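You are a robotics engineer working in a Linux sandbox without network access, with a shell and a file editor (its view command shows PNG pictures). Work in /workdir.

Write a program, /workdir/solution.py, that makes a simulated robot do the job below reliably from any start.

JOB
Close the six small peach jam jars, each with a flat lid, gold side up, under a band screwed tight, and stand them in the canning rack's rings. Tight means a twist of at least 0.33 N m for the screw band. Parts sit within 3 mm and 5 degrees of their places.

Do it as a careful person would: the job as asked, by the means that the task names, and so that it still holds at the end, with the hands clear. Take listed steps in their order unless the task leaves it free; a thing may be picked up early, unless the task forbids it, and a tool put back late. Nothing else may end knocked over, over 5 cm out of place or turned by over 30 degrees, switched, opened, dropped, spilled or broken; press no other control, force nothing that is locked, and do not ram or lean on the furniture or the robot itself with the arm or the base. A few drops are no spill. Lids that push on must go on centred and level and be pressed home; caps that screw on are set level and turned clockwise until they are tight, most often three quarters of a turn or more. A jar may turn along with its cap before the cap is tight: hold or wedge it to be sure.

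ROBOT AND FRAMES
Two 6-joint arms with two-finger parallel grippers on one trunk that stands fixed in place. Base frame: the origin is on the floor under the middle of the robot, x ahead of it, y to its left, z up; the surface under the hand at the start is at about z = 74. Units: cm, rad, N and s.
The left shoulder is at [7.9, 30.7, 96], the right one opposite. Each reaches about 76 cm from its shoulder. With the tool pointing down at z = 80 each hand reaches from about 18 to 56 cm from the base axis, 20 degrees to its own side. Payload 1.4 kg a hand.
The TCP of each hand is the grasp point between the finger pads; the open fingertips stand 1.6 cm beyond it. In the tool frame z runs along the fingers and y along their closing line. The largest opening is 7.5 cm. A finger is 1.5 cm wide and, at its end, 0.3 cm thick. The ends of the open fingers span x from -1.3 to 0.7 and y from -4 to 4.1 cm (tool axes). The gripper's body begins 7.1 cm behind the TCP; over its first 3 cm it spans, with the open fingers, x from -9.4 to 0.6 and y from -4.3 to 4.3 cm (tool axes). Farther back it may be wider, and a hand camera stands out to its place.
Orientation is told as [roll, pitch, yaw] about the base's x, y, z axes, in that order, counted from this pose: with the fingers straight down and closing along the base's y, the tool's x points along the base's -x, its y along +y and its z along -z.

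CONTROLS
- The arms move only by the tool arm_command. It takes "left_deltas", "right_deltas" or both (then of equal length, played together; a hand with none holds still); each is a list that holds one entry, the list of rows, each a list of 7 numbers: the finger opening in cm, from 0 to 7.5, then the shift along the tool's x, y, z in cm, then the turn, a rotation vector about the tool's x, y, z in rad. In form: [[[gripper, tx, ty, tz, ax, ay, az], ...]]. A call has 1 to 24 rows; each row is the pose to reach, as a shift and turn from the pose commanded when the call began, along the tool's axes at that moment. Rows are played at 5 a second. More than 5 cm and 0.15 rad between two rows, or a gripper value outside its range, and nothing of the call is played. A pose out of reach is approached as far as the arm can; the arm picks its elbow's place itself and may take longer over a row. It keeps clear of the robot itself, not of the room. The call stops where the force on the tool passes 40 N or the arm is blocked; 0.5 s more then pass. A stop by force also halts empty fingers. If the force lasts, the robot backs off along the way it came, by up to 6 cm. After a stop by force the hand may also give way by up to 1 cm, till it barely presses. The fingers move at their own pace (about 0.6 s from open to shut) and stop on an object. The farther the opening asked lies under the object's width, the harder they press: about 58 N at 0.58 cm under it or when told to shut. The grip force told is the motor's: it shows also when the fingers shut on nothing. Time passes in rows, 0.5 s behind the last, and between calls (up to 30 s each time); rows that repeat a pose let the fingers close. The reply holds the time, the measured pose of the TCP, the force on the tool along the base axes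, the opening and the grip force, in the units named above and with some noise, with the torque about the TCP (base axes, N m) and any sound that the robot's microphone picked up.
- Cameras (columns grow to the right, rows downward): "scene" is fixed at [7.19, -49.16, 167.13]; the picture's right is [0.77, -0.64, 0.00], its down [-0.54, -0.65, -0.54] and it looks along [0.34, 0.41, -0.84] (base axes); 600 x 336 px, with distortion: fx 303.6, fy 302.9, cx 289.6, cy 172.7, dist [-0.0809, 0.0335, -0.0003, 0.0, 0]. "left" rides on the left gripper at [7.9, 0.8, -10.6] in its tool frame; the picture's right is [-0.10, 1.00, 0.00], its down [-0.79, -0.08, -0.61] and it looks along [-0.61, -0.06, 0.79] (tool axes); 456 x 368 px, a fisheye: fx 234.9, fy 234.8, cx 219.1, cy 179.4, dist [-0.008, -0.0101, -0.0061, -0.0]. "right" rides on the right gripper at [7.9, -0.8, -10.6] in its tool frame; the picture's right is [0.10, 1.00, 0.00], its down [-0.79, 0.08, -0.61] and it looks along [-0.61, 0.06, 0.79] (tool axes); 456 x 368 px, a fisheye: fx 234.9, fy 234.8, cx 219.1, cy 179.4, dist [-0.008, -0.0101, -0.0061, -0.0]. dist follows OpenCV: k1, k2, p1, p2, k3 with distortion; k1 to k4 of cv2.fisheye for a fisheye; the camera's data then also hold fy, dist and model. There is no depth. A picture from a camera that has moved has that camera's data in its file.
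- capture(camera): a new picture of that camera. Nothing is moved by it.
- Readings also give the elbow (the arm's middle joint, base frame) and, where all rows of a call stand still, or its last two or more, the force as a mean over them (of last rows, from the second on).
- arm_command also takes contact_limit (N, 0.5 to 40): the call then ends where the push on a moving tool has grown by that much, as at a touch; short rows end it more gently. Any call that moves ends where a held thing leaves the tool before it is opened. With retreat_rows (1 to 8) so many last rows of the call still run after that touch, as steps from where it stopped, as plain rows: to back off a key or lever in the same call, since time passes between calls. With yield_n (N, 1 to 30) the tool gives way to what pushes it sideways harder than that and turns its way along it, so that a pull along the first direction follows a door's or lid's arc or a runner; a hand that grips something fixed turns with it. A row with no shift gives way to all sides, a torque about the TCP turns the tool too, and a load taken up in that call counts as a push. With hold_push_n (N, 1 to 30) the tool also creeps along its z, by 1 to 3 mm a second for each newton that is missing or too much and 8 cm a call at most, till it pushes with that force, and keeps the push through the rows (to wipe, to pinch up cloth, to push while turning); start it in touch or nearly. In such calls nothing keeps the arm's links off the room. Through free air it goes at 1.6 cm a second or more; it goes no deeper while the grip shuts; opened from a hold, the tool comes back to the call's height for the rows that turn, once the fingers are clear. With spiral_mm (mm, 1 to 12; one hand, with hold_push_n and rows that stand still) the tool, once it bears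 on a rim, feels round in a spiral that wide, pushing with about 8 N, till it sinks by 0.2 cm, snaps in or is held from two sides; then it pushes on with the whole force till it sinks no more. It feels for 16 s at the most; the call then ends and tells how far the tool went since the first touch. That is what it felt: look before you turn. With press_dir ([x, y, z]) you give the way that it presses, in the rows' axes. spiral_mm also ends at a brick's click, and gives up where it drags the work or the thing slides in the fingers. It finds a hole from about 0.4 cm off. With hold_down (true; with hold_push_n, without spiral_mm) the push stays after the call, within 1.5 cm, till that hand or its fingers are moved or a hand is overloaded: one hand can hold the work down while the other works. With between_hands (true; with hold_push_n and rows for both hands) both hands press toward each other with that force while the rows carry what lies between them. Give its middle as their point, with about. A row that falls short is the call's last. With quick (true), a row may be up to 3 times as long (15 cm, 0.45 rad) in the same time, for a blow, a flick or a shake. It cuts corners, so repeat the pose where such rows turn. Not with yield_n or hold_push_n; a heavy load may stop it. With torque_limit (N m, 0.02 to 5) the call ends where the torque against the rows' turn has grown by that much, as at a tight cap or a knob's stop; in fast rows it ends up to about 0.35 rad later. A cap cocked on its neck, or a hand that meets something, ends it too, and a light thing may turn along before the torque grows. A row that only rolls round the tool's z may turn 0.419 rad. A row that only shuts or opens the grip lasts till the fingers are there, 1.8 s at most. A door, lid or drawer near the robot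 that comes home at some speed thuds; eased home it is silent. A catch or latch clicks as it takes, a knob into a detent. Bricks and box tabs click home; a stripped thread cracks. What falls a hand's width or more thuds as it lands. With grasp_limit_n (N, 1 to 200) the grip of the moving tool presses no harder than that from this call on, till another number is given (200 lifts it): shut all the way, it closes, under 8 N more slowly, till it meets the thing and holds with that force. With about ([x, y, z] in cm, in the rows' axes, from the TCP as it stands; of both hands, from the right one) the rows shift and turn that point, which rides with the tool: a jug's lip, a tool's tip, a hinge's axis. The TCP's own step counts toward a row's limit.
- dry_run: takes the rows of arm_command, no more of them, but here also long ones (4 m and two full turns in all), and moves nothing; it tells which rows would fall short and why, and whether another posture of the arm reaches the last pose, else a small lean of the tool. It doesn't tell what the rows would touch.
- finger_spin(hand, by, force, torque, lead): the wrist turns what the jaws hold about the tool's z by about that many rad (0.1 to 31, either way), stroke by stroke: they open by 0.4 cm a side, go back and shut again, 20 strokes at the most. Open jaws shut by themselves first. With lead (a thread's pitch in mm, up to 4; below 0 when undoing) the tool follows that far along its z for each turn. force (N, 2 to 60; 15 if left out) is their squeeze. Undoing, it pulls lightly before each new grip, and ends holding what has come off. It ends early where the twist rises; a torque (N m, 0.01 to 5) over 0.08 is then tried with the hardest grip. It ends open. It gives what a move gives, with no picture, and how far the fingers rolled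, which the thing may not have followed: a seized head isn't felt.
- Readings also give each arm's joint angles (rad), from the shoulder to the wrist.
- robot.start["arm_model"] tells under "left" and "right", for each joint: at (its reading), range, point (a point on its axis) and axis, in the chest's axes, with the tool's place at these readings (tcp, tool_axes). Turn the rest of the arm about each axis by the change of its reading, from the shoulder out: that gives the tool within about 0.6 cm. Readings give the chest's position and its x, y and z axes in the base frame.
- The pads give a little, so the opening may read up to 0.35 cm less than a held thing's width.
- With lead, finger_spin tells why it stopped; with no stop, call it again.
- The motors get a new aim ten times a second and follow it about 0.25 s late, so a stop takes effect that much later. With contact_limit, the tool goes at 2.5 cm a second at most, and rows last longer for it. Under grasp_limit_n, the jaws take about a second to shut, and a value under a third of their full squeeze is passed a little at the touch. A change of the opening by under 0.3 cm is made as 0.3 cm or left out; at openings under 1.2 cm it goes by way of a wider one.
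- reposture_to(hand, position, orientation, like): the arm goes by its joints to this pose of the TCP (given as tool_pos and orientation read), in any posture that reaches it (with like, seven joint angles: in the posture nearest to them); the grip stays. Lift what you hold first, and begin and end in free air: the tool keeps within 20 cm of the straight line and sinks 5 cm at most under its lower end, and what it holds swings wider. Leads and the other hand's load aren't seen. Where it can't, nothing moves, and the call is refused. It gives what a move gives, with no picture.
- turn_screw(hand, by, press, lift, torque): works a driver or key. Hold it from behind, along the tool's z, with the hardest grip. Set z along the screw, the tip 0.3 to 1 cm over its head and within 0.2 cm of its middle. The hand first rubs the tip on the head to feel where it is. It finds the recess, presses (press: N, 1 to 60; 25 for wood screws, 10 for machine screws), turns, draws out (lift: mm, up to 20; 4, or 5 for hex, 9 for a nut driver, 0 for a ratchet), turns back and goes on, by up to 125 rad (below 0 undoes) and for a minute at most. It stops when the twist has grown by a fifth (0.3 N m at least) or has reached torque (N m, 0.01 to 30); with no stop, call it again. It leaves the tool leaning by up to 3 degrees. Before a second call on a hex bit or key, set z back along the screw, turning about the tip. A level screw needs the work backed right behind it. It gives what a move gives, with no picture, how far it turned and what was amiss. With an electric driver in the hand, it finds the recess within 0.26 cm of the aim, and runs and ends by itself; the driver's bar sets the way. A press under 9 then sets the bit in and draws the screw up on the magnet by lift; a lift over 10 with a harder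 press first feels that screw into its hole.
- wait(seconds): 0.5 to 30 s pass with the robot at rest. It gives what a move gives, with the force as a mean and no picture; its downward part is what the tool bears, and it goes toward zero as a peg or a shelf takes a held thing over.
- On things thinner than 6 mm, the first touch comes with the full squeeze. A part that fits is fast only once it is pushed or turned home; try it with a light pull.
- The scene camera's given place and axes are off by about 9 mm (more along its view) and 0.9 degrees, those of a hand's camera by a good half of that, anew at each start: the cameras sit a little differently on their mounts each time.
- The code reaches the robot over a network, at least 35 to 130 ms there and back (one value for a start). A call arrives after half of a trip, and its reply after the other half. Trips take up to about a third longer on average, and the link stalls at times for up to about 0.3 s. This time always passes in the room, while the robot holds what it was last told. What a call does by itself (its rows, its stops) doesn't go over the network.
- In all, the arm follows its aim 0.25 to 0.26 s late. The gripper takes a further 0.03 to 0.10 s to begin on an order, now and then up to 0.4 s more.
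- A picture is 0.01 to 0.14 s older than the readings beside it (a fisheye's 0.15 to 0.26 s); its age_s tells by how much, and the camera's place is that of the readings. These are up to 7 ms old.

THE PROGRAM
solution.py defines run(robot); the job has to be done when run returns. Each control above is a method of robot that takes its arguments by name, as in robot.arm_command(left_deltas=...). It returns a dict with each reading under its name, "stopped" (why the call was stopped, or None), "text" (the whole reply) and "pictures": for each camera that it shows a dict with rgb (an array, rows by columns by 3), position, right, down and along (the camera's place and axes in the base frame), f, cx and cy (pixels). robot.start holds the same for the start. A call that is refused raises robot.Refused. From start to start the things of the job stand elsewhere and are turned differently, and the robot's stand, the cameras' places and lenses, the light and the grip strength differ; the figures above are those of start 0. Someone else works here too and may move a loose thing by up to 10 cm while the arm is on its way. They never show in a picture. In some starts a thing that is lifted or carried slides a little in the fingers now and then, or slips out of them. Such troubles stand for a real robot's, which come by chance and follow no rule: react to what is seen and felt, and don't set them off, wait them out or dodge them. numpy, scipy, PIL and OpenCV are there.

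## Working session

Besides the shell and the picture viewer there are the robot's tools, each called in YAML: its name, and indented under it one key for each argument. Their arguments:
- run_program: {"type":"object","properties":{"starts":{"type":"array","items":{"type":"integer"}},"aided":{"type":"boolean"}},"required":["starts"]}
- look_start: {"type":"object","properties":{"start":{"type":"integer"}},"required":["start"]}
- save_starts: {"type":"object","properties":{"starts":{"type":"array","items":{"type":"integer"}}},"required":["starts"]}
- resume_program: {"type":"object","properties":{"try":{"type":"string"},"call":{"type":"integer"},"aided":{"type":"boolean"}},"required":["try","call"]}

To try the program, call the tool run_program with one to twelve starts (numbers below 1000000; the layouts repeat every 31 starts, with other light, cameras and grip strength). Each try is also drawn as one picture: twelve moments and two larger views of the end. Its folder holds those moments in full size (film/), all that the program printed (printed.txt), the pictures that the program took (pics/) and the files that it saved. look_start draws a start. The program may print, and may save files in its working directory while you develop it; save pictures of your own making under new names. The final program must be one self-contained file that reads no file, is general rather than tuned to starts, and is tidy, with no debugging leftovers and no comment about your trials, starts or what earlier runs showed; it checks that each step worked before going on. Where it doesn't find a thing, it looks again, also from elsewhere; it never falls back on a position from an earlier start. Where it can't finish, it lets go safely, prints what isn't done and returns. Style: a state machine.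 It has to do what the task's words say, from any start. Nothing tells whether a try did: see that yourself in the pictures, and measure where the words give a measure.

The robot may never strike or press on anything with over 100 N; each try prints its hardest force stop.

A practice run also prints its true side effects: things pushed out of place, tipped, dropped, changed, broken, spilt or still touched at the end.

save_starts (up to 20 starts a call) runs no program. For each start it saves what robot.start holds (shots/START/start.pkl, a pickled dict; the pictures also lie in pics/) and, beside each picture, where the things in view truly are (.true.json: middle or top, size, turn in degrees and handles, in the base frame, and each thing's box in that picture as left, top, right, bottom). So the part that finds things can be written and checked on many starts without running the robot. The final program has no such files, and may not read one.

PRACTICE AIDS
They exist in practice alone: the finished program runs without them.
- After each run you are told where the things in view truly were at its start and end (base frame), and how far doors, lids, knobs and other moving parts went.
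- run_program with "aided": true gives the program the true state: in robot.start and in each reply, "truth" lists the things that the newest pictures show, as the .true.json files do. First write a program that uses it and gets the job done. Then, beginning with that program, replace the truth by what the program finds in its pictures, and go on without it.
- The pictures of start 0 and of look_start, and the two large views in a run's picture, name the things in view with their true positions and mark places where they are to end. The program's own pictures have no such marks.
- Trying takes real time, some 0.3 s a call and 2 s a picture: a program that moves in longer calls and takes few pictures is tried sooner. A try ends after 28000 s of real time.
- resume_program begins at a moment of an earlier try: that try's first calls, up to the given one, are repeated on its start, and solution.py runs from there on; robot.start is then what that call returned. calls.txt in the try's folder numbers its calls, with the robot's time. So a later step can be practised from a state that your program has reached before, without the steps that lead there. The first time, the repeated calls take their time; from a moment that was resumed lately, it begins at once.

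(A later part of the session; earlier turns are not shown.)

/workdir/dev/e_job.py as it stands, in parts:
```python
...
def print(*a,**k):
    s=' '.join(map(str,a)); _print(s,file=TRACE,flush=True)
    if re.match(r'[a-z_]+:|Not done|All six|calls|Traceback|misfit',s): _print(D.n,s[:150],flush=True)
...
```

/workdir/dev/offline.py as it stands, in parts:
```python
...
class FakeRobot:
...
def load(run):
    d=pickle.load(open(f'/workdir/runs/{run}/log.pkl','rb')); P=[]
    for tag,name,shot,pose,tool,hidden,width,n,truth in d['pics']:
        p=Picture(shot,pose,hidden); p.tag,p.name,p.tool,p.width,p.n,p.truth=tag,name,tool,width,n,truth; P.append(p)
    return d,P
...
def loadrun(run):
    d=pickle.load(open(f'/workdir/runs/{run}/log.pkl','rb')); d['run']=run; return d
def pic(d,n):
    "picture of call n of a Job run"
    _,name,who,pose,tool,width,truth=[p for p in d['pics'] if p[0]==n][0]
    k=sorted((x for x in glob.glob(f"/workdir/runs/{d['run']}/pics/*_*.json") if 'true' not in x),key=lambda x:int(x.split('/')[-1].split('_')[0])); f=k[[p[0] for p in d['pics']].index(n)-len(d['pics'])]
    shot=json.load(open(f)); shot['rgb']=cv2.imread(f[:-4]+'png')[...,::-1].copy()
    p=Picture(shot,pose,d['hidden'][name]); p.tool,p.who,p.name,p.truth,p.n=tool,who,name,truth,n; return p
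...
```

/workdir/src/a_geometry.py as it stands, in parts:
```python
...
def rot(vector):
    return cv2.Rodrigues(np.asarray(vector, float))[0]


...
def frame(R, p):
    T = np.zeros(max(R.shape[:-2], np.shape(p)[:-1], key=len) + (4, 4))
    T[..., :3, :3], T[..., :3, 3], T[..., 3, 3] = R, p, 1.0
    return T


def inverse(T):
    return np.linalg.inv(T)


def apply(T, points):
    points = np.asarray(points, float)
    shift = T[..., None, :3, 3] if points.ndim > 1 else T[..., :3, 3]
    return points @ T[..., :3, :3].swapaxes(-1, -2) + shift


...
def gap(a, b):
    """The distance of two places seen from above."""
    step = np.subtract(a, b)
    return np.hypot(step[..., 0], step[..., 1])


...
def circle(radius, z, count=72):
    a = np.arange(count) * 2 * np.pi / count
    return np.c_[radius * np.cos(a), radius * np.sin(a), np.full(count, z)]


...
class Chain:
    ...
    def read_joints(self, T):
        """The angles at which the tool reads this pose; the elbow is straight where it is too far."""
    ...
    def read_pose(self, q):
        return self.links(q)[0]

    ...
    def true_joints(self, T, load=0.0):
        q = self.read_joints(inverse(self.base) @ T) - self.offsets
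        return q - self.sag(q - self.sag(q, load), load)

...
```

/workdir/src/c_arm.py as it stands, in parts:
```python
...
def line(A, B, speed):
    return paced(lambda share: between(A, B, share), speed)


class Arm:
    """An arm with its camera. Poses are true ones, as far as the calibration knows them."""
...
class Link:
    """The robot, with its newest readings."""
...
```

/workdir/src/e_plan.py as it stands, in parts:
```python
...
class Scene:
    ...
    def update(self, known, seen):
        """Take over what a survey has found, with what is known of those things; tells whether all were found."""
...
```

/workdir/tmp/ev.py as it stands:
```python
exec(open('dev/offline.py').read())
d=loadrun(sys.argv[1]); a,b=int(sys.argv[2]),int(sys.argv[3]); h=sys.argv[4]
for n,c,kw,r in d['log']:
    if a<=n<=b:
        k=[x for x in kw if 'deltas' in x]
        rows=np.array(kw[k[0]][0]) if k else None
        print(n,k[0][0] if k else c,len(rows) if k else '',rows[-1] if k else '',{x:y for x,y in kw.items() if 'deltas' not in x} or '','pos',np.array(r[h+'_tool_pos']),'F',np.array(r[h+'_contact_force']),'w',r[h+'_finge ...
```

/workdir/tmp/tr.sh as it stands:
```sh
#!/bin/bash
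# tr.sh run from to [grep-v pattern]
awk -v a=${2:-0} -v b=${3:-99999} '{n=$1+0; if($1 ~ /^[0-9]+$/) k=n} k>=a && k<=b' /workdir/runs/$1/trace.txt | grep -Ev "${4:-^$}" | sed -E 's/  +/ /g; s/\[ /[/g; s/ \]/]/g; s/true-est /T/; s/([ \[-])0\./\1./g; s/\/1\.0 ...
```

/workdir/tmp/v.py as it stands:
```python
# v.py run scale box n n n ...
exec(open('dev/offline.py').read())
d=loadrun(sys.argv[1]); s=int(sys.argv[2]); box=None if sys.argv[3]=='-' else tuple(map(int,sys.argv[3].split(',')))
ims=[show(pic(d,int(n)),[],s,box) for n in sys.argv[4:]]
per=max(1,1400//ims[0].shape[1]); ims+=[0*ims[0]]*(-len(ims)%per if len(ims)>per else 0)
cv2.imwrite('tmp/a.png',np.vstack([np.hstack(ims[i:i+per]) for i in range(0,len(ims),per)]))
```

View /workdir/tmp/a.png

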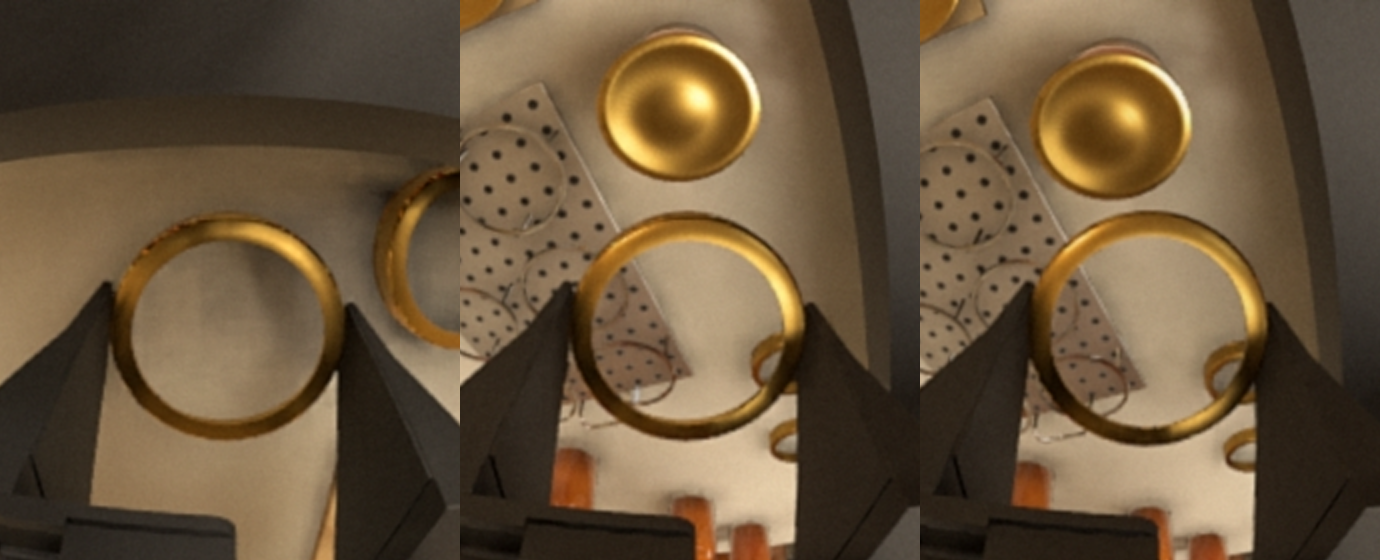

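```bash
cd /workdir && tmp/tr.sh 024_start2 40 450 'lift|check_ho|jam |grip_jar'; echo; tmp/tr.sh 024_start3 150 345 'lift|jam |grip_jar'
```

```text
40 SHIFT left open jar [40.04 32.6 74.] lean .30 .0 > [30.66 -16. 74.] .0
 42 locate JAR d[.14 -.11 .] s0.82 T[-.13 .07 -.]
 45 last_loo JAR d[.12 .15 .02] s0.72 T[-.25 -.08 -.02]
 51 grasp [40.18 32.58 74.] F[-1.1 .5 2.] M[-.02 -.01 -.02] w6.61
 61 release [30.5 -16.11 74.32] F[-.9 3.4 2.] M[. .17 .01] w6.61
63 PUT_LID right lid [44.73 -27.81 75.8] lean .00 .0 > [30.5 -16.11 83.65] .0
 67 locate LID d[-.06 .01 -.01] s0.90 T[.44 .01 .01]
 70 last_loo LID d[.13 -.18 .01] s0.92 T[.3 .2 .]
 75 grasp [44.74 -28.03 75.79] F[.6 .1 .9] M[. -.01 .01] w6.54
 79 locate JAR d[.12 .39 -.01] s0.91 T[.44 -.13 .01]
 83 hover_over [30.6 -15.79 84.53] F[-.8 -.4 -1.3] M[-.02 -.02 -.01] w6.54
 87 press_down 83.55 [30.73 -15.69 83.55] F[.8 .6 5.1] M[.06 .03 .05] w6.54
 89 release [30.74 -15.71 83.58] F[.2 -.2 1.5] M[-.08 .01 .01] w6.54
 93 locate LID d[.06 .03 -.] s0.86 T[.27 -.16 -.04]
93 PUT_BAND right band [30.57 -26.2 74.] lean .00 -.8 > [30.68 -15.7 83.29] 1.9
 95 locate BAND d[.09 -.09 .02] s0.75 T[.32 .02 -.02]
 97 last_loo BAND d[-.04 .11 .03] s0.90 T[.36 -.09 -.05]
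 101 grasp [30.69 -26.16 74.03] F[1.5 .4 3.1] M[-.07 .06 .] w7.23
 106 locate LID_ON_JAR d[-.08 -. .11] s1.00 T[.45 -.16 -.1]
 110 hover_over [30.58 -15.76 84.43] F[-1. .5 -.3] M[. .02 -.02] w7.23
 114 press_down 83.24 [30.55 -15.6 83.25] F[-.3 -1.4 7.9] M[.13 -.05 .05] w7.23
114 START_THREAD 
 117 turn_band [30.6 -15.77 82.92] F[-.5 -1.2 .6] M[.01 -.04 -.06] w7.23
119 SCREW_TIGHT 
 [133] stopped: stopped in row 22 (right hand): the torque grew by the amount asked; the commanded pose is now the measured one
 144 twist_band True [33.61 -26.77 85.33] F[-1.3 .4 -3.5] M[. -.01 .09] w7.15
 158 release [30.58 -15.8 73.9] F[.8 .1 .3] M[-.05 .01 .01] w7.15
160 STAND_IN_RACK left closed jar [30.58 -15.8 74.1] lean .30 .0 > [53.03 9.97 74.55] .0
 164 locate BAND_ON_JAR d[-.4 -.59 .04] s0.80 T[.29 .33 -.14]
 169 last_loo BAND_ON_JAR d[.05 -.28 .01] s0.53 T[.24 .61 -.15]
 174 grasp [30.14 -16.41 74.14] F[-1.9 1.1 .4] M[-.01 -.08 .03] w7.18
 179 rack_shift [.01 .01 .]
 192 release [52.74 10.06 74.4] ring[-.3 .09 -.15] F[.7 -.7 -.3] M[.12 .01 .01] w7.18
194 CHECK_IN_RING 
 196 locate BAND_ON_JAR d[-.17 -.06 .] s0.98 T[.08 .21 -.05]
 196 rack_shift [. -.17 .]
 196 OFF [-.47 .2 .] T[-.4 .24 -.05]
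196 CENTRE_IN_RING 
 198 locate BAND_ON_JAR d[-.11 .01 .] s0.98 T[.18 .2 -.06]
 200 last_loo BAND_ON_JAR d[.12 .15 .] s0.81 T[.06 .05 -.06]
 209 grasp [52.54 10.21 74.56] F[1.2 -.8 -.1] M[.11 .05 -.01] w7.2
 215 release [52.81 9.96 74.49] ring[-.22 -.01 -.06] F[-.4 .4 .7] M[-.07 .05 -.01] w7.2
217 CHECK_IN_RING 
 219 locate BAND_ON_JAR d[.01 -.03 .01] s0.96 T[.22 .28 -.07]
 219 rack_shift [-.05 -.2 .]
 219 OFF [-.16 .15 .] T[. .24 -.05]
219 CENTRE_IN_RING 
 221 locate BAND_ON_JAR d[-. .04 .01] s0.92 T[.22 .24 -.08]
 225 last_loo BAND_ON_JAR d[.43 -.02 .02] s0.74 T[-.21 .26 -.1]
 231 grasp [52.93 10.22 74.58] F[-1.5 .3 -.2] M[-.09 -.06 .] w7.21
 237 release [52.94 10.13 74.64] ring[-.09 .16 .09] F[1.5 -.5 .7] M[-.06 .08 .02] w7.21
239 CHECK_IN_RING 
 241 locate BAND_ON_JAR d[.07 .02 .] s0.89 T[.12 .26 -.08]
 241 rack_shift [-.01 -.17 .]
 241 OFF [-.01 .35 .] T[.1 .44 -.05]
241 CENTRE_IN_RING 
 243 locate BAND_ON_JAR d[-.07 .03 .] s0.83 T[.2 .24 -.08]
 245 last_loo BAND_ON_JAR d[.11 .17 -.01] s0.72/0.99 T[.08 .07 -.07]
 249 grasp [53.01 10.34 74.58] F[-2.3 1.3 1.7] M[. -.06 .] w7.21
 253 release [53.01 10.03 74.56] ring[-.02 .06 .01] F[-.2 1.4 .] M[-.06 -.06 -.04] w7.21
255 CHECK_IN_RING 
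 257 locate BAND_ON_JAR d[.17 -.01 -.01] s0.84 T[.05 .2 -.08]
 257 rack_shift [.04 -.17 .]
 257 OFF [.11 .22 .] T[.2 .24 -.05]
257 CENTRE_IN_RING 
 259 locate BAND_ON_JAR d[-.05 .14 -.02] s0.83 T[.1 .06 -.06]
 261 last_loo BAND_ON_JAR d[.1 .01 -.01] s0.82 T[. .05 -.05]
 268 grasp [53.16 10.2 74.56] F[-.6 -.5 .9] M[-.02 -.09 -.02] w7.2
 272 release [52.9 10.07 74.53] ring[-.13 .1 -.02] F[-1.5 .2 .3] M[-.08 .08 .01] w7.2
274 CHECK_IN_RING 
 276 locate BAND_ON_JAR d[.14 .01 -.01] s0.89 T[.1 .23 -.05]
 276 rack_shift [-.02 -.14 .]
 276 OFF [.02 .25 .] T[.1 .34 -.05]
276 CENTRE_IN_RING 
 278 locate BAND_ON_JAR d[-.07 -.04 -.] s0.90 T[.16 .27 -.05]
 281 last_loo BAND_ON_JAR d[.14 .15 -.] s0.75 T[.02 .12 -.05]
 287 grasp [53.07 10.28 74.55] F[1. -.1 1.7] M[.08 -.01 .] w7.2
 294 release [53.09 9.95 74.56] ring[.06 -.02 .01] F[-.4 .5 .2] M[-.1 .08 -.01] w7.2
296 CHECK_IN_RING 
 298 locate BAND_ON_JAR d[.12 . -.01] s0.89 T[.02 .26 -.05]
 298 rack_shift [.07 -.16 .]
 298 OFF [.11 .14 -.] T[.2 .24 -.05]
298 CENTRE_IN_RING 
 300 locate BAND_ON_JAR d[-.14 .05 .01] s0.83 T[.16 .21 -.06]
 303 last_loo BAND_ON_JAR d[.26 .06 .02] s0.75 T[-.1 .15 -.08]
 307 grasp [53.14 10.14 74.56] F[-.9 .3 .9] M[.05 -.08 .02] w7.18
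 315 release [52.74 10.11 74.57] ring[-.29 .14 .02] F[-1.4 .1 -1.2] M[. -.03 -.02] w7.2
317 CHECK_IN_RING 
 319 locate BAND_ON_JAR d[.09 -.02 -.] s0.93 T[.1 .22 -.06]
 319 rack_shift [-. -.14 .]
 319 OFF [-.2 .26 .] T[-.1 .34 -.05]
319 CENTRE_IN_RING 
 321 locate BAND_ON_JAR d[-.06 .08 .] s0.85 T[.16 .14 -.06]
 324 last_loo BAND_ON_JAR d[.11 .06 -.01] s0.76 T[.05 .08 -.05]
 332 grasp [52.79 10.21 74.56] F[-3.4 .8 -.8] M[-.01 -.07 -.01] w7.18
 342 release [52.76 10.14 74.6] ring[-.27 .17 .05] F[-1. .7 .4] M[-.09 .04 .02] w7.18
344 CHECK_IN_RING 
 346 locate BAND_ON_JAR d[.06 -.12 .] s0.96 T[.11 .29 -.06]
 346 rack_shift [-.01 -.21 .]
 346 OFF [-.2 .26 .] T[-.1 .34 -.05]
346 CENTRE_IN_RING 
 348 locate BAND_ON_JAR d[-.11 .07 -.01] s0.79 T[.22 .22 -.05]
 351 last_loo BAND_ON_JAR d[.17 .11 -.02] s0.79 T[.05 .11 -.04]
 355 grasp [52.78 10.23 74.55] F[-.5 .7 .1] M[-.02 -.04 -.01] w7.18
 359 release [53.14 10.12 74.53] ring[.11 .15 -.02] F[-3.1 .7 -.7] M[-.18 -.05 .01] w7.18
361 CHECK_IN_RING 
 363 locate BAND_ON_JAR d[.03 -.12 .01] s0.87 T[.06 .21 -.06]
 363 rack_shift [.03 -.12 .]
 363 OFF [.11 .16 .] T[.2 .24 -.05]
363 CENTRE_IN_RING 
 365 locate BAND_ON_JAR d[-.1 -.05 .] s0.74 T[.16 .26 -.06]
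 368 last_loo BAND_ON_JAR d[.14 .14 -.01] s0.70 T[.01 .12 -.06]
 373 grasp [53.15 10.12 74.56] F[-.8 .3 1.6] M[. -.08 .02] w7.18
 377 release [52.85 9.98 74.66] ring[-.18 .01 .11] F[2.9 -.9 -.9] M[-.07 . .] w7.18
379 CHECK_IN_RING 
 381 locate BAND_ON_JAR d[.07 .04 .] s0.98 T[.11 .29 -.06]
 381 rack_shift [-.02 -.21 .]
 381 OFF [-.09 .25 .] T[. .34 -.05]
381 CENTRE_IN_RING 
 383 locate BAND_ON_JAR d[-.08 .05 -.01] s0.90 T[.19 .24 -.06]
 385 last_loo BAND_ON_JAR d[.14 .11 .] s0.76 T[.06 .13 -.06]
 389 grasp [52.91 10.23 74.56] F[.2 -.3 1.1] M[-.05 .03 .] w7.18
 397 release [52.89 9.97 74.54] ring[-.14 -. -.01] F[-.1 .2 1.4] M[-.09 . -.02] w7.18
399 CHECK_IN_RING 
 401 locate BAND_ON_JAR d[.21 -.03 .01] s0.87 T[.04 .28 -.06]
 401 rack_shift [.04 -.17 .]
 401 OFF [.03 .14 .] T[.1 .24 -.05]
401 SHIFT left open jar [51.45 35.95 74.] lean .45 .0 > [28.66 -19. 74.] .0
 403 locate JAR d[.17 .07 -.] s0.84 T[-.21 -.03 .]
 406 last_loo JAR d[.16 -.02 .01] s0.64 T[-.36 -.01 -.01]
 411 grasp [51.64 35.89 74.] F[-.8 1. .3] M[. .01 -.03] w6.61
 429 release [28.58 -19.18 74.32] F[.7 -.2 5.2] M[.02 .25 -.02] w6.61
431 PUT_LID right lid [46.34 -17.98 75.8] lean .00 .0 > [28.58 -19.18 83.65] .0
 435 locate LID d[-.11 .02 -.02] s0.88 T[.36 .08 .02]
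 438 last_loo LID d[.15 -.13 .02] s0.75 T[.21 .21 .]
 444 grasp [46.31 -18.05 75.79] F[1.1 .2 .4] M[-.02 .05 -.02] w6.53
 448 locate JAR d[.11 .43 -.02] s0.80 T[.4 -.13 .02]
calls 450 setbacks 0 cpu 8

 [159] stopped: stopped in row 8 (right hand): the torque grew by the amount asked; the commanded pose is now the measured one
 165 twist_band True [33.22 -26.36 85.3] F[.5 .9 -3.1] M[.08 -.12 .11] w7.22
 176 release [29.34 -6.81 73.73] F[. -.7 .8] M[.05 -.07 .] w7.22
178 STAND_IN_RACK right closed jar [29.34 -6.81 74.06] lean .45 .0 > [53.31 -1.58 74.55] .0
 180 locate BAND_ON_JAR d[-.19 -. -.01] s0.93 T[.09 -.01 -.05]
 183 last_loo BAND_ON_JAR d[.19 -.04 .01] s0.63 T[-.1 .03 -.06]
 188 grasp [29.33 -6.99 74.05] F[-1.3 .6 2.5] M[-.13 -.05 -.02] w7.22
 192 rack_shift [.1 -.12 .]
 206 release [53.49 -1.74 74.6] ring[.18 -.16 .05] F[-.5 .5 1.7] M[-.02 .05 .02] w7.22
208 CHECK_IN_RING 
 210 locate BAND_ON_JAR d[-.03 .39 -.] s0.98 T[-.05 -.19 -.05]
 210 rack_shift [-.03 .18 .]
 210 OFF [.18 .05 -.] T[.1 .05 -.05]
210 CENTRE_IN_RING 
 212 locate BAND_ON_JAR d[-.01 .01 .] s0.98 T[-.04 -.19 -.05]
 215 last_loo BAND_ON_JAR d[.16 -.25 .02] s0.75 T[-.19 .06 -.07]
 224 grasp [53.6 -1.6 74.55] F[.8 . -.1] M[.04 .03 .01] w7.19
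 234 release [53.17 -1.59 74.55] ring[-.13 -.01 -.] F[1.8 1.9 .8] M[-.02 .02 -.01] w7.19
236 CHECK_IN_RING 
 238 locate BAND_ON_JAR d[-.14 .1 .02] s0.95 T[-.13 -.24 -.07]
 238 rack_shift [-.03 .21 .]
 238 OFF [-.24 -.12 .] T[-.4 -.14 -.05]
238 CENTRE_IN_RING 
 240 locate BAND_ON_JAR d[-.06 -.11 .01] s0.98 T[-.07 -.12 -.07]
 243 last_loo BAND_ON_JAR d[.52 .03 .02] s0.61 T[-.59 -.16 -.09]
 250 grasp [53.1 -1.81 74.57] F[-.2 -.4 .6] M[-.06 -.11 -.03] w7.22
 257 release [53.26 -1.85 74.61] ring[-.05 -.27 .06] F[. -.2 .8] M[.13 .05 .02] w7.22
259 CHECK_IN_RING 
 261 locate BAND_ON_JAR d[-.09 .31 .02] s0.98 T[-.06 -.19 -.09]
 261 rack_shift [-.06 .22 .]
 261 OFF [-.08 -.18 .] T[-.2 -.15 -.05]
261 CENTRE_IN_RING 
 263 locate BAND_ON_JAR d[.04 -.05 .01] s0.91 T[-.1 -.14 -.1]
 266 last_loo BAND_ON_JAR d[.36 -.07 .02] s0.66/0.97 T[-.36 -.07 -.12]
 271 grasp [53.33 -1.81 74.6] F[-2.3 -1.1 .6] M[.06 -.09 -.01] w7.22
 281 release [53.28 -1.66 74.6] ring[-.03 -.08 .05] F[-.2 -.8 .8] M[.09 .02 .03] w7.22
283 CHECK_IN_RING 
 285 locate BAND_ON_JAR d[-.09 .19 .01] s0.98 T[.02 -.15 -.11]
 285 rack_shift [-.07 .2 .]
 285 OFF [-.05 -.1 .] T[-.1 -.05 -.05]
285 SHIFT left open jar [51.91 32.35 74.] lean .30 .0 > [30.59 -16.05 74.] .0
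 289 locate JAR d[.09 -.14 -.01] s0.84 T[.14 .08 .01]
 292 last_loo JAR d[.37 .16 .01] s0.63 T[-.23 -.08 -.]
 300 grasp [52. 32.32 73.99] F[-.6 -.9 1.3] M[-.17 -.02 .01] w6.63
 312 release [30.53 -16.18 74.33] F[.9 .4 4.4] M[-.11 .15 -.05] w6.63
314 PUT_LID right lid [48.98 -25.36 75.8] lean .00 .0 > [30.53 -16.18 83.65] .0
 318 locate LID d[-.05 -.05 .08] s0.92 T[-.14 -.16 -.08]
 321 last_loo LID d[.08 -.26 .03] s0.83 T[-.22 .11 -.11]
 327 grasp [48.99 -25.68 75.9] F[2.2 . 1.] M[.03 .01 .01] w6.54
 329 check_ho LID d[.04 .08 -.] s0.66/0.92 T[-.14 .05 -.19] t1
 331 locate JAR d[.06 .45 .01] s0.55 T[.13 -.01 -.01]
 333 locate JAR d[.18 .59 -.01] s0.89 T[.02 -.15 .01]
 333 check_ho LID d[.03 -.05 .] s0.67/0.97 T[-.08 -.19 -.55] t9
 335 hover_over [30.53 -15.67 84.62] F[.2 .4 6.6] M[-.13 -.1 .06] w6.54
 338 TOUCH lay_lid [.12 -.1 -.91] F[-1.8 -.8 10.1] M[-.25 -.17 -.02] w6.54
put_lid: the lid finds no jar under it
339 RECOVER 
```

```bash
cd /workdir && cat >> dev/offline.py <<'E'
def arms_of(run):
    d=loadrun(run); c=pickle.load(open(f"/workdir/cache/{run.split('start')[1]}.pkl",'rb')); link=Link(FakeRobot(c['start'])); A={h:Arm(link,h) for h in('left','right')}
    for h,a in A.items(): a.chain.offsets,a.chain.base,a.mount,a.hidden=c[h]
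    return d,c,link,A
E
cat > tmp/p4.py <<'E'
exec(open('dev/offline.py').read())
run,h=sys.argv[1:3]; d,c,link,A=arms_of(run); a=A[h]; a.load=4.3
for lo,hi in zip(sys.argv[3::2],sys.argv[4::2]):
  p0=None
  for n,ctl,kw,r in d['log']:
    link.reply.update(r)
    if int(lo)<=n<=int(hi):
        rows=np.array(kw[h+'_deltas'][0]); T=a.pose; foot=apply(T,[-.3,0,.75])+[0,0,-8.3]
        if p0 is None: p0=np.round(foot); q0=a.joints
        print(n,len(rows),'cmd',T[:3,:3]@rows[-1,1:4],'pinch',foot-p0,'dq mrad',np.round((a.joints-q0)*1000).astype(int),'F',np.array(r[h+'_contact_force']),r[h+'_finger_gap'])
  print()
E
python tmp/p4.py 024_start2 left 182 193 209 216 307 316 332 343 355 360; python tmp/ev.py 024_start3 334 339 right; python - <<'E'
exec(open('/workdir/dev/offline.py').read())
d=loadrun('024_start3')
for n,name,who,pose,tool,w,truth in d['pics']:
    if 329<=n<=345: print(n,tool[:3,3],[(t['name'][-6:],t['centre'],t['tilt'],t['foot_top_z']) for t in truth if gap(t['centre'],[31,-15.4,0])<6])
E
```

```text
182 4 cmd [ 0.01  0.05 -0.99] pinch [ 0.19 -0.07  0.36] dq mrad [0 0 0 0 0 0] F [ 1.7 -1.2 -2.8] 7.18
183 5 cmd [-0.19  0.08 -1.47] pinch [ 0.15 -0.04 -0.8 ] dq mrad [  0   1  45 -48   0   0] F [ 1.7 -0.3 -3.7] 7.18
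184 5 cmd [-0.16  0.04 -1.3 ] pinch [ 0.09  0.05 -1.91] dq mrad [  2  12  69 -76  -1   3] F [ 3.5 -2.7 -4.2] 7.18
185 2 cmd [-0.02 -0.09 -0.19] pinch [-0.03 -0.14 -2.19] dq mrad [ -4  17  70 -79   3   4] F [ 2.2 -0.3 -4. ] 7.18
186 2 cmd [0.13 0.1  0.11] pinch [ 0.17 -0.02 -2.3 ] dq mrad [  1  27  55 -72   1   3] F [-2.5  1.2 -4.3] 7.18
187 2 cmd [-0.06 -0.04  0.22] pinch [ 0.1  -0.08 -2.22] dq mrad [ -2  26  54 -69   3   3] F [-0.1  0.1 -3.7] 7.18
188 2 cmd [0.01 0.03 0.15] pinch [ 0.17  0.03 -2.2 ] dq mrad [  2  24  56 -72   0   0] F [ 5.4 -2.9 -4.9] 7.18
189 2 cmd [-0.07 -0.08  0.11] pinch [-0.01 -0.01 -2.36] dq mrad [ -1  24  63 -73   3   1] F [ 2.1 -0.6 -4.3] 7.18
190 2 cmd [ 0.14 -0.05  0.29] pinch [-0.   -0.03 -2.28] dq mrad [ -1  20  67 -76   0   1] F [ 1.3  0.9 -4.6] 7.18
191 5 cmd [-1.26  0.56 -2.11] pinch [-0.22  0.07 -2.62] dq mrad [  0  16  88 -89  -2   2] F [ 0.7 -0.7 -0.3] 7.18
193 2 cmd [0. 0. 0.] pinch [-0.22  0.06 -2.47] dq mrad [ -1  15  84 -84   0   2] F [ 0.  -0.7  0.2] 7.5

209 2 cmd [0. 0. 0.] pinch [ 0.4   0.27 -0.45] dq mrad [0 0 0 0 0 0] F [ 1.2 -0.8 -0.1] 7.2
210 6 cmd [ 1.6  -0.72  2.95] pinch [0.91 0.13 0.71] dq mrad [  1   3 -50  35   1  -2] F [-0.4  0.4 -5.5] 7.2
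211 4 cmd [-0.09 -0.07 -0.78] pinch [ 1.04 -0.07  0.35] dq mrad [ -2   5 -39  14   1  -1] F [-0.6  0.1 -4.2] 7.2
212 2 cmd [-0.22  0.13 -0.43] pinch [0.95 0.02 0.08] dq mrad [  0   9 -36  13  -1  -3] F [ 1.  -0.2 -4.1] 7.2
213 2 cmd [-0.11  0.03 -0.15] pinch [ 0.87  0.05 -0.08] dq mrad [  1  15 -41  20  -5  -9] F [ 1.2 -0.5 -4.3] 7.2
214 5 cmd [-1.37  0.58 -2.28] pinch [ 0.66  0.03 -0.52] dq mrad [ -2  15 -24   8  -2  -5] F [-0.4  0.4  0.7] 7.2
216 2 cmd [0. 0. 0.] pinch [ 0.7   0.05 -0.49] dq mrad [ -2  14 -23   6  -2  -5] F [0.1 0.1 0.7] 7.5

307 2 cmd [0. 0. 0.] pinch [ 0.08  0.17 -0.28] dq mrad [0 0 0 0 0 0] F [-0.9  0.3  0.9] 7.18
308 6 cmd [ 1.14 -0.69  2.95] pinch [0.09 0.17 0.32] dq mrad [  0   1 -26  29  -2  -6] F [-1.   0.1 -4.7] 7.18
309 2 cmd [-0.04 -0.18 -0.21] pinch [0.11 0.04 0.39] dq mrad [ -2   1 -30  30  -2  -6] F [-0.1  0.1 -4. ] 7.18
310 2 cmd [-0.07 -0.04 -0.28] pinch [ 0.16 -0.07  0.08] dq mrad [ -4   2 -18  13   1   3] F [ 0.  -0.4 -3.7] 7.18
311 2 cmd [-0.12  0.07  0.02] pinch [ 0.08 -0.04 -0.17] dq mrad [-4  1 -6  3  1  3] F [ 1.8 -0.8 -3.9] 7.18
312 2 cmd [-0.02  0.03  0.27] pinch [-0.05  0.04 -0.12] dq mrad [-4  1 -9 13  1 -4] F [ 0.1  0.  -5. ] 7.18
313 2 cmd [ 0.12 -0.05  0.23] pinch [ 0.03 -0.07  0.18] dq mrad [-5 -5 -9 11  1 -3] F [ 4.8 -1.  -4.6] 7.18
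314 5 cmd [-1.39  0.65 -2.37] pinch [-0.21  0.11 -0.27] dq mrad [-3  2 -6 16 -1  2] F [-1.4  0.1 -1.2] 7.2
316 2 cmd [0. 0. 0.] pinch [-0.16  0.11 -0.26] dq mrad [-2  1 -3 12 -1  3] F [-0.3  0.5  0.1] 7.5

332 2 cmd [0. 0. 0.] pinch [-0.34  0.3  -0.48] dq mrad [0 0 0 0 0 0] F [-3.4  0.8 -0.8] 7.18
333 6 cmd [ 1.35 -0.75  2.94] pinch [-0.23  0.2  -0.09] dq mrad [ -3  -2 -12  10   7   3] F [ 0.6  0.4 -4.1] 7.18
334 2 cmd [ 0.11 -0.15  0.  ] pinch [-0.12  0.15  0.03] dq mrad [ -2  -1 -17  10   5   2] F [ 1.3 -0.4 -4.1] 7.18
335 2 cmd [-0.01 -0.09 -0.12] pinch [-0.01 -0.01 -0.04] dq mrad [ -6  -2 -12  -2   8  -1] F [ 1.3 -1.4 -3.9] 7.18
336 2 cmd [-0.15  0.07 -0.05] pinch [-0.11  0.19 -0.23] dq mrad [-2 -3 -3 -5  4  0] F [-1.9  0.6 -4.5] 7.18
337 2 cmd [-0.02 -0.14  0.14] pinch [-0.27  0.02 -0.15] dq mrad [-5 -3 -7  3  2 -1] F [ 0.5  0.  -4.7] 7.18
338 2 cmd [0.15 0.04 0.06] pinch [-0.08 -0.04  0.04] dq mrad [-7 -6 -8 -2 10  7] F [ 1.5  0.1 -4.9] 7.18
339 2 cmd [-0.07  0.12 -0.13] pinch [-0.13  0.02  0.07] dq mrad [-4 -7 -8  0  3  7] F [ 1.4 -0.9 -4.7] 7.18
340 2 cmd [-0.02  0.05 -0.16] pinch [-0.1   0.05 -0.04] dq mrad [-3 -5 -7 -2  1 -3] F [ 0.5  0.  -4.1] 7.18
341 5 cmd [-1.44  0.62 -2.34] pinch [-0.4   0.19 -0.44] dq mrad [-5 -4  6 -4  7  2] F [-1.   0.7  0.4] 7.18
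343 2 cmd [0. 0. 0.] pinch [-0.29  0.12 -0.32] dq mrad [-4 -2 -2 -1  4  0] F [-1.1  0.2 -0.2] 7.5

355 2 cmd [0. 0. 0.] pinch [-0.37  0.29  0.42] dq mrad [0 0 0 0 0 0] F [-0.5  0.7  0.1] 7.18
356 6 cmd [ 1.45 -0.8   2.94] pinch [ 0.11 -0.01  1.56] dq mrad [ -2  18 -79  60   1  -4] F [-0.3  0.1 -3.9] 7.18
357 4 cmd [-0.24  0.04 -0.75] pinch [-0.12  0.06  0.72] dq mrad [ -2  19 -48  34  -2  -6] F [ 0.7 -0.2 -4. ] 7.18
358 5 cmd [-1.29  0.51 -2.23] pinch [-0.05  0.19  0.4 ] dq mrad [  0  11 -18   2   2  -1] F [-3.1  0.7 -0.7] 7.18
360 2 cmd [0. 0. 0.] pinch [-0.09  0.09  0.47] dq mrad [ -1  10 -20   5   0   0] F [ 0.2 -0.3  0.4] 7.5

334 r 7 [ 0.    4.7  -0.82 12.42 -0.01  0.15 -0.  ]  pos [ 30.92 -14.67  86.8 ] F [1.1 0.9 0. ] w 6.54 10.4  
335 r 4 [ 0.    0.23 -0.25  1.45 -0.    0.01 -0.01]  pos [ 30.67 -15.01  85.32] F [0.2 0.4 6.6] w 6.54 10.7  
337 r 2 [ 0.   -0.18 -0.04  0.49  0.   -0.    0.  ]  pos [ 30.76 -15.08  85.32] F [0. 1. 5.] w 6.54 10.6  
338 r 4 [ 0.   -0.13  0.05  0.99 -0.    0.   -0.  ]  pos [ 30.79 -15.07  85.24] F [-1.8 -0.8 10.1] w 6.54 11.1  
339 r 2 [ 0.  0.  0.  0. -0.  0.  0.]  pos [ 30.8  -15.08  85.23] F [-0.6 -0.7  8.9] w 6.54 10.7  
329 [ 48.57 -25.72  78.68] [('am jar', [31.2, -15.4, 78.9], 0, [74.0, 83.8])]
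331 [ 35.52 -12.61  92.49] [('am jar', [31.2, -15.4, 78.9], 0, [74.0, 83.8])]
333 [ 32.45 -14.06  99.59] [('am lid', [33.1, -13.7, 98.9], 9, [98.1, 99.7]), ('am jar', [31.2, -15.4, 78.9], 0, [74.0, 83.8])]
336 [ 30.38 -15.79  85.6 ] [('am lid', [30.9, -15.3, 84.9], 0, [84.7, 85.1]), ('am jar', [31.2, -15.4, 78.9], 0, [74.0, 83.8])]
```

```bash
cd /workdir && python tmp/v.py 024_start3 1 - 333 336; python tmp/ev.py 024_start3 339 352 right; tmp/tr.sh 024_start3 339 450 'lift|jam |grip_jar|check_ho' | head -40
```

```text
339 r 2 [ 0.  0.  0.  0. -0.  0.  0.]  pos [ 30.8  -15.08  85.23] F [-0.6 -0.7  8.9] w 6.54 10.7  
340 r 6 [ 0.   -0.05  0.06 -2.    0.   -0.   -0.  ]  pos [ 30.91 -15.    85.56] F [-1.2 -0.1  0.6] w 6.54 10.3  
341 r 17 [  0.   -10.27 -18.57   6.03   0.01  -0.02   0.43]  pos [ 49.63 -24.97  79.22] F [ 1.  -0.4 -0.3] w 6.54 11.2  
342 r 2 [ 0.    0.3  -0.15  0.86  0.    0.   -0.  ]  pos [ 49.25 -25.09  78.33] F [ 0.8 -0.4  0.3] w 6.54 10.7  
343 r 2 [ 0.   -0.11 -0.04 -0.02  0.   -0.   -0.  ]  pos [ 49.19 -25.11  78.23] F [-1.1  0.4 -0.4] w 6.54 10.5  
344 r 2 [ 0.   -0.17 -0.02 -0.12  0.   -0.   -0.  ]  pos [ 49.39 -25.08  78.31] F [-2.3 -0.2 -1.2] w 6.54 10.9  
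345 r 4 [ 0.    0.05 -0.06  0.78  0.   -0.   -0.  ]  pos [ 49.45 -25.12  77.85] F [ 1.4 -0.5  0.4] w 6.54 10.9  
346 r 4 [ 0.    0.11 -0.02  1.1   0.    0.   -0.  ]  pos [ 49.41 -25.15  76.64] F [ 3.1 -0.2 -0.5] w 6.54 10.4  
347 r 2 [ 0.    0.05  0.05 -0.11  0.    0.   -0.  ]  pos [ 49.19 -25.04  76.49] F [-2.1 -0.6  0.4] w 6.54 10.4  
348 r 2 [ 0.   -0.16 -0.08 -0.26 -0.   -0.01  0.  ]  pos [ 49.16 -25.22  76.47] F [-3.3 -0.1  0.6] w 6.54 10.1  
349 r 2 [ 0.   -0.21  0.1  -0.27  0.   -0.01 -0.  ]  pos [ 49.37 -25.07  76.61] F [-0.2 -0.1  0. ] w 6.54 10.2  
350 r 2 [ 0.    0.02 -0.03 -0.14 -0.   -0.   -0.  ]  pos [ 49.44 -25.09  76.72] F [ 1.8  0.  -0.5] w 6.54 10.8  
351 r 2 [ 0.    0.09 -0.01 -0.03 -0.   -0.   -0.  ]  pos [ 49.37 -25.22  76.76] F [ 3.3  1.  -1.2] w 6.54 11.2  
352 r 2 [ 0.    0.    0.11  0.02  0.    0.   -0.  ]  pos [ 49.24 -25.12  76.64] F [-0.9  0.5  0.2] w 6.54 10.4  
339 RECOVER 
 354 release [49.12 -25.65 76.25] F[-1. .3 .2] M[. .03 -.02] w6.54
357 SURVEY 
 {'open jar': 5, 'closed jar': 1, 'lid': 5, 'band': 5} ledge 16.0
389 PUT_LID right lid [50.5 -15.46 75.8] lean .15 .0 > [30.79 -15.5 83.65] .0
 391 locate LID d[-.03 -.11 .05] s0.95 T[-.04 -.12 -.05]
 394 last_loo LID d[.11 -.18 .01] s0.75 T[-.15 .06 -.06]
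 398 grasp [50.54 -15.74 75.86] F[-.3 -.4 .4] M[-.01 .01 .03] w6.54
 402 locate JAR d[-.07 -.15 .02] s0.65 T[-. -.09 -.02]
 404 hover_over [30.74 -15.65 84.82] F[1.3 1.2 .9] M[-.02 .05 -.01] w6.54
 409 press_down 83.55 [30.77 -15.8 83.56] F[-.8 1.5 4.] M[.05 .02 -.02] w6.54
 411 release [30.93 -15.72 83.59] F[1.7 1.3 .8] M[-.09 .01 .06] w6.54
 415 locate LID d[-.04 -. -.01] s0.97 T[.03 .01 -.06]
415 PUT_BAND right band [34.4 -39.04 74.] lean .00 .0 > [30.69 -15.65 83.32] 1.9
 417 locate BAND d[.03 -.11 .1] s0.66 
 419 last_loo BAND d[. -.06 .05] s0.70 
 423 grasp [34.41 -39.26 74.13] F[-.5 1. .6] M[-.05 .02 -.04] w7.19
 428 locate LID_ON_JAR d[-.06 -.05 .] s1.00 T[.1 -.05 -.03]
 431 hover_over [30.54 -15.67 84.37] F[-.1 -1. .3] M[.04 .02 .04] w7.19
 435 press_down 83.17 [30.46 -15.65 83.17] F[-.7 .2 9.] M[.09 -.19 .01] w7.19
435 START_THREAD 
 438 turn_band [29.69 -16.01 83.05] F[-.6 .5 -.7] M[.03 -.06 -.01] w7.19
440 SCREW_TIGHT 
calls 450 setbacks 1 cpu 10
```

View /workdir/tmp/a.png

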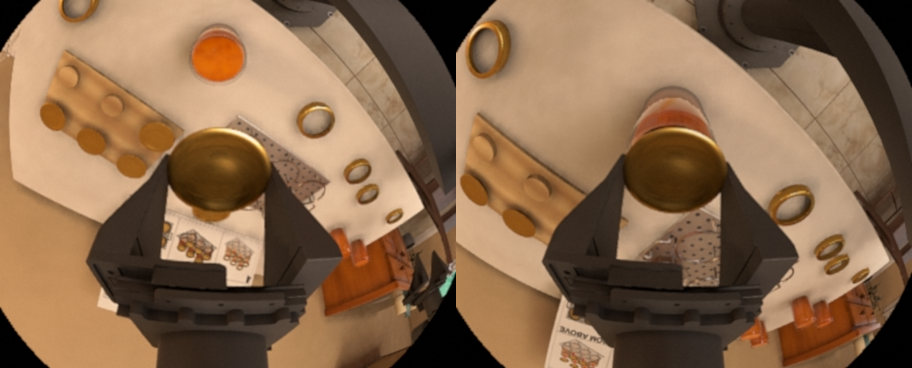

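```bash
cd /workdir && cat > tmp/p5.py <<'E'
exec(open('dev/offline.py').read())
R=[]
for run in ('024_start0','024_start2','024_start3'):
    d,c,link,A=arms_of(run); cmd={h:a.read_pose for h,a in A.items()}; prev={}
    for n,ctl,kw,r in d['log']:
        link.reply.update(r)
        for h,a in A.items():
            if h+'_deltas' not in kw: continue
            rows=np.array(kw[h+'_deltas'][0]); old=a.chain.read_joints(cmd[h])
            cmd[h]=a.read_pose if r.get('stopped') else cmd[h]@frame(rot(rows[-1,4:]),rows[-1,1:4])
            qc=a.chain.read_joints(cmd[h]); q=a.joints
            if h in prev and len(rows)==2 and np.abs(rows[-1,1:]).max()>0: R.append((run,h,n,r[h+'_finger_gap'],qc-old,q-prev[h][0],qc-q,prev[h][1]))
            prev[h]=(q,qc-q)
pickle.dump(R,open('tmp/fr.pkl','wb'))
dc,dq,e,e0=(np.array([r[k] for r in R])*1000 for k in (4,5,6,7))
im=np.full((600,1320,3),255,np.uint8)
for j in range(6):
    x0,y0=220+440*(j%3),150+300*(j//3); cv2.line(im,(x0-200,y0),(x0+200,y0),(200,)*3); cv2.line(im,(x0,y0-140),(x0,y0+140),(200,)*3); cv2.line(im,(x0-140,y0+140),(x0+140,y0-140),(200,)*3)
    for a,b,r in zip(dc[:,j],dq[:,j],R):
        if abs(a)<20 and abs(b)<14: cv2.circle(im,(int(x0+10*a),int(y0-10*b)),2,(0,0,255) if r[1]=='left' else (255,0,0),-1)
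    print(j,'slope',np.polyfit(dc[abs(dc[:,j])<8,j],dq[abs(dc[:,j])<8,j],1),'res %.1f'%np.std((dq-dc)[abs(dc[:,j])<8,j]))
cv2.imwrite('tmp/a.png',im); print(len(R))
E
rm -f tmp/a.png; python tmp/p5.py
```

```text
0 slope [ 0.99 -0.06] res 1.7
1 slope [0.57 0.92] res 3.5
2 slope [0.87 0.5 ] res 5.2
3 slope [ 1.04 -0.99] res 5.4
4 slope [ 0.79 -0.02] res 2.3
5 slope [0.85 0.11] res 2.5
355
```

View /workdir/tmp/a.png

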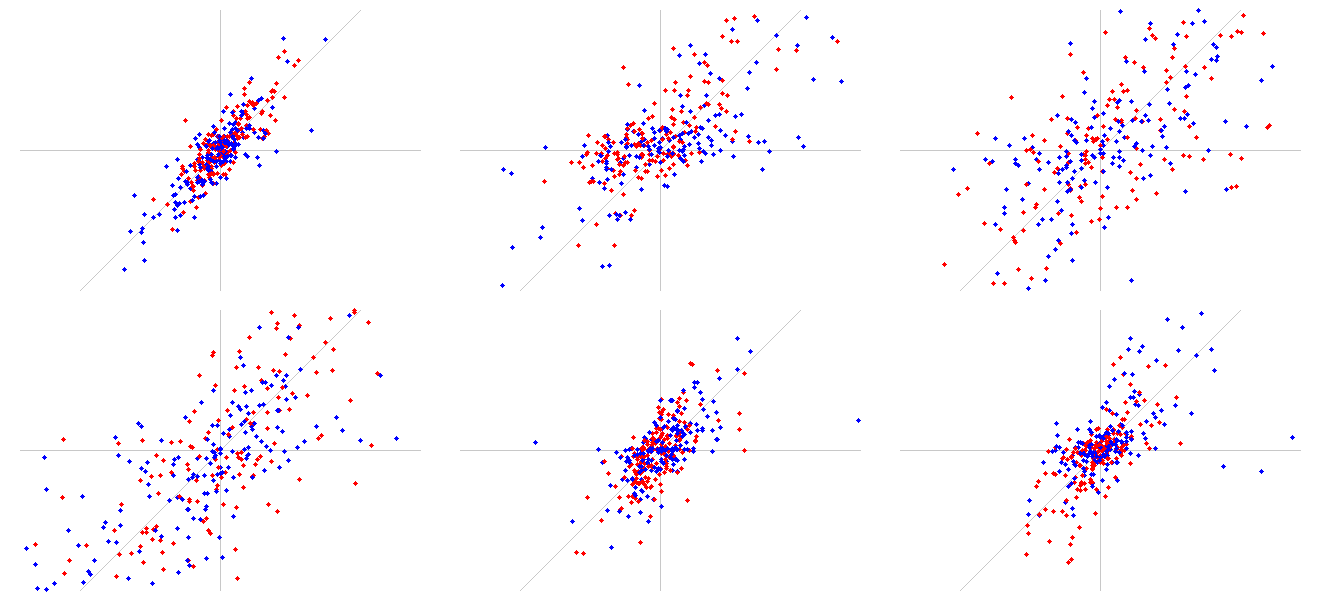

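```bash
cd /workdir && cat > tmp/p6.py <<'E'
exec(open('dev/offline.py').read())
R=[];Q=[]
for run in ('024_start0','024_start2','024_start3'):
    d,c,link,A=arms_of(run); pics={p[0]:p for p in d['pics']}; last={}
    for n,ctl,kw,r in d['log']:
        link.reply.update(r)
        for h,a in A.items():
            moving=h+'_deltas' in kw
            if h in last and not moving: Q.append((last[h][1],(a.joints-last[h][0])*1000))
            last[h]=(a.joints,0 if moving else last.get(h,(0,9))[1]+1)
            if moving and n+1 in pics and pics[n+1][1]==h and r[h+'_finger_gap']>7.4 and pics[n+1][2]!='let_go':
                T=pics[n+1][4]; R.append((len(kw[h+'_deltas'][0]),T[:3,3]-a.pose[:3,3],(a.chain.true_joints(T)-a.joints)*1000))
for name,sel in (('short',lambda k:k<=2),('long',lambda k:k>2)):
    P=np.array([r[1] for r in R if sel(r[0])]); J=np.array([r[2] for r in R if sel(r[0])]); print(name,len(P),'pos rms',np.sqrt((P**2).mean(0)),'joint rms',np.sqrt((J**2).mean(0)))
for k in (0,1,2,5): J=np.array([q[1] for q in Q if q[0]==k]); print('idle',k,len(J),np.sqrt((J**2).mean(0)))
print([v for k,v in d['log'][50][3].items() if k in('left_tool_pos','left_orientation','left_joint angles')])
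E
python tmp/p6.py
```

```text
short 32 pos rms [0. 0. 0.] joint rms [0. 0. 0. 0. 0. 0.]
long 146 pos rms [0. 0. 0.] joint rms [0. 0. 0. 0. 0. 0.]
idle 0 47 [0.69 1.26 1.41 1.96 1.41 1.54]
idle 1 44 [0.5  0.5  0.65 1.07 1.88 2.28]
idle 2 38 [0.55 0.57 0.93 3.61 3.67 2.5 ]
idle 5 34 [0.19 0.42 0.35 1.19 2.38 0.87]
[[27.89, 45.53, 96.94], [0.031, -0.201, 0.597], [-0.599, -0.031, 0.0, 1.883, 1.089, 1.602, -0.002]]
```

```bash
cd /workdir && cat > tmp/p6.py <<'E'
exec(open('dev/offline.py').read())
run='024_start2'; d,c,link,A=arms_of(run); a=A['left']; R=[]
for n,ctl,kw,r in d['log']:
    link.reply.update(r)
    if n==63: q0=a.joints
    if 63<=n<=76: print(n,'L' if 'left_deltas' in kw else '-',r['time'],np.round((a.joints-q0)*1000,1),r['left_tool_pos'])
E=[]
for n,name,who,pose,tool,w,truth in d['pics'][15:]:
    p=pic(d,n); a=A[name]; q=a.chain.read_joints(p.read_pose@inverse(a.read_mount)); r=[x for x in d['log'] if x[0]<n][-1][3]; link.reply.update(r)
    E.append(np.r_[(q-a.joints)*1000,(p.read_pose@inverse(a.read_mount)-a.read_pose)[:3,3]])
E=np.array(E); print(np.sqrt((E**2).mean(0))); print(E[:6]); print(json.load(open(sorted(glob.glob(f'runs/{run}/pics/*left.json'))[5])))
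E
python tmp/p6.py
```

```text
63 L 120.8 [0. 0. 0. 0. 0. 0.] [30.7, -16.04, 85.86]
64 L 126.3 [1136.2 -705.9  579.   153.8    2.9    4.5] [42.54, 32.08, 99.46]
65 L 128.9 [1672.3 -997.2  992.8   93.3    3.2    6. ] [28.89, 45.36, 97.12]
66 - 132.9 [1672.5 -997.5  993.5   93.     3.1    5.9] [28.88, 45.36, 97.11]
68 - 135.1 [1672.5 -997.5  993.5   93.     3.1    5.9] [28.88, 45.36, 97.11]
69 - 136.1 [1672.7 -997.8  993.8   93.     3.1    5.7] [28.87, 45.36, 97.11]
71 - 137.8 [1672.7 -997.8  993.8   93.     3.1    5.7] [28.87, 45.36, 97.11]
72 - 138.8 [1672.7 -997.8  993.8   93.     3.1    5.7] [28.87, 45.36, 97.11]
73 - 140.2 [1672.7 -997.8  993.8   93.     3.1    5.7] [28.87, 45.36, 97.11]
74 - 141.8 [1672.9 -998.2  994.1   93.     3.5    7.4] [28.86, 45.36, 97.11]
75 - 143.6 [1672.9 -998.2  994.5   92.6    3.5    7.4] [28.86, 45.36, 97.1]
76 - 145.4 [1672.9 -998.2  994.5   92.6    3.5    7.4] [28.86, 45.36, 97.1]
[1.15 2.05 3.17 2.5  2.09 1.6  0.03 0.03 0.04]
[[ 0.22  0.2  -3.47  2.06 -1.34  0.34  0.03 -0.    0.08]
 [ 1.46  1.18 -3.25  1.26 -1.76  0.13  0.04  0.02  0.04]
 [-0.73 -0.79 -0.27  0.78  1.71  1.91 -0.01 -0.01  0.03]
 [-0.13  0.23  0.4   0.15 -0.05  0.53 -0.02 -0.01 -0.02]
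 [-0.84 -0.12 -0.36  0.26  1.82  1.44  0.01 -0.    0.01]
 [ 0.61 -2.74  3.87 -4.24  1.34  2.11  0.05 -0.    0.04]]
{'position': [34.56, 51.05, 107.65], 'right': [0.7817, 0.6161, 0.0963], 'down': [0.4268, -0.6411, 0.6378], 'along': [0.4548, -0.4575, -0.7642], 'f': 234.9, 'cx': 219.1, 'cy': 179.4, 'fy': 234.8, 'dist': [-0.008, -0.0101, -0.0061, -0.0], 'model': 'fisheye', 'age_s': 0.166}
```

```bash
cd /workdir && python - <<'E'
exec(open('/workdir/dev/offline.py').read())
d=loadrun('024_start2'); K={}
for n,c,kw,r in d['log']:
    for k in r: K.setdefault(k,[]).append(n)
print({k:len(v) for k,v in K.items()})
print([r['text'] for n,c,kw,r in d['log'] if n==114][0][:1500])
E
```

```text
{'stopped': 361, 'text': 361, 'time': 361, 'left_tool_pos': 361, 'left_orientation': 361, 'left_contact_force': 361, 'left_wrist_torque': 361, 'left_finger_gap': 361, 'left_gripper_force': 361, 'left_joint angles': 361, 'left_elbow': 361, 'right_tool_pos': 361, 'right_orientation': 361, 'right_contact_force': 361, 'right_wrist_torque': 361, 'right_finger_gap': 361, 'right_gripper_force': 361, 'right_joint angles': 361, 'right_elbow': 361, "left joints allow a turn about the tool's z of": 269, 'chest position': 361, 'chest axes': 361, "right joints allow a turn about the tool's z of": 92, 'left_mean force': 43, 'right_mean force': 43, 'stopped in row 22 (right hand)': 1, 'left hand out of reach, approached as far as the arm can': 1}
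time: 199.4
left_tool_pos: [28.81, 45.35, 97.08]
left_orientation: [-0.012, -0.23, 0.587]
left_contact_force: [-0.8, 0.0, 0.0]
left_wrist_torque: [-0.03, 0.01, 0.01]
left_finger_gap: 7.5
left_gripper_force: 0.0
left_joint angles: [-0.6, -0.035, 0.0, 1.881, 1.065, 1.555, -0.012]
left_elbow: [6.89, 30.61, 122.41]
right_tool_pos: [31.27, -15.59, 85.28]
right_orientation: [-0.018, -0.002, 2.393]
right_contact_force: [-0.3, -1.4, 7.9]
right_wrist_torque: [0.13, -0.05, 0.05]
right_finger_gap: 7.23
right_gripper_force: 33.1
right_joint angles: [0.667, 0.148, 0.0, 2.194, 0.782, 1.567, -1.726]
right_elbow: [10.61, -26.3, 122.1]
right joints allow a turn about the tool's z of: [4.014, -0.175]
chest position: [-0.01, 0.02, 96.0]
chest axes: [[1.0, 0.0, 0.0001], [0.0, 1.0, 0.0], [-0.0001, 0.0, 1.0]]
```

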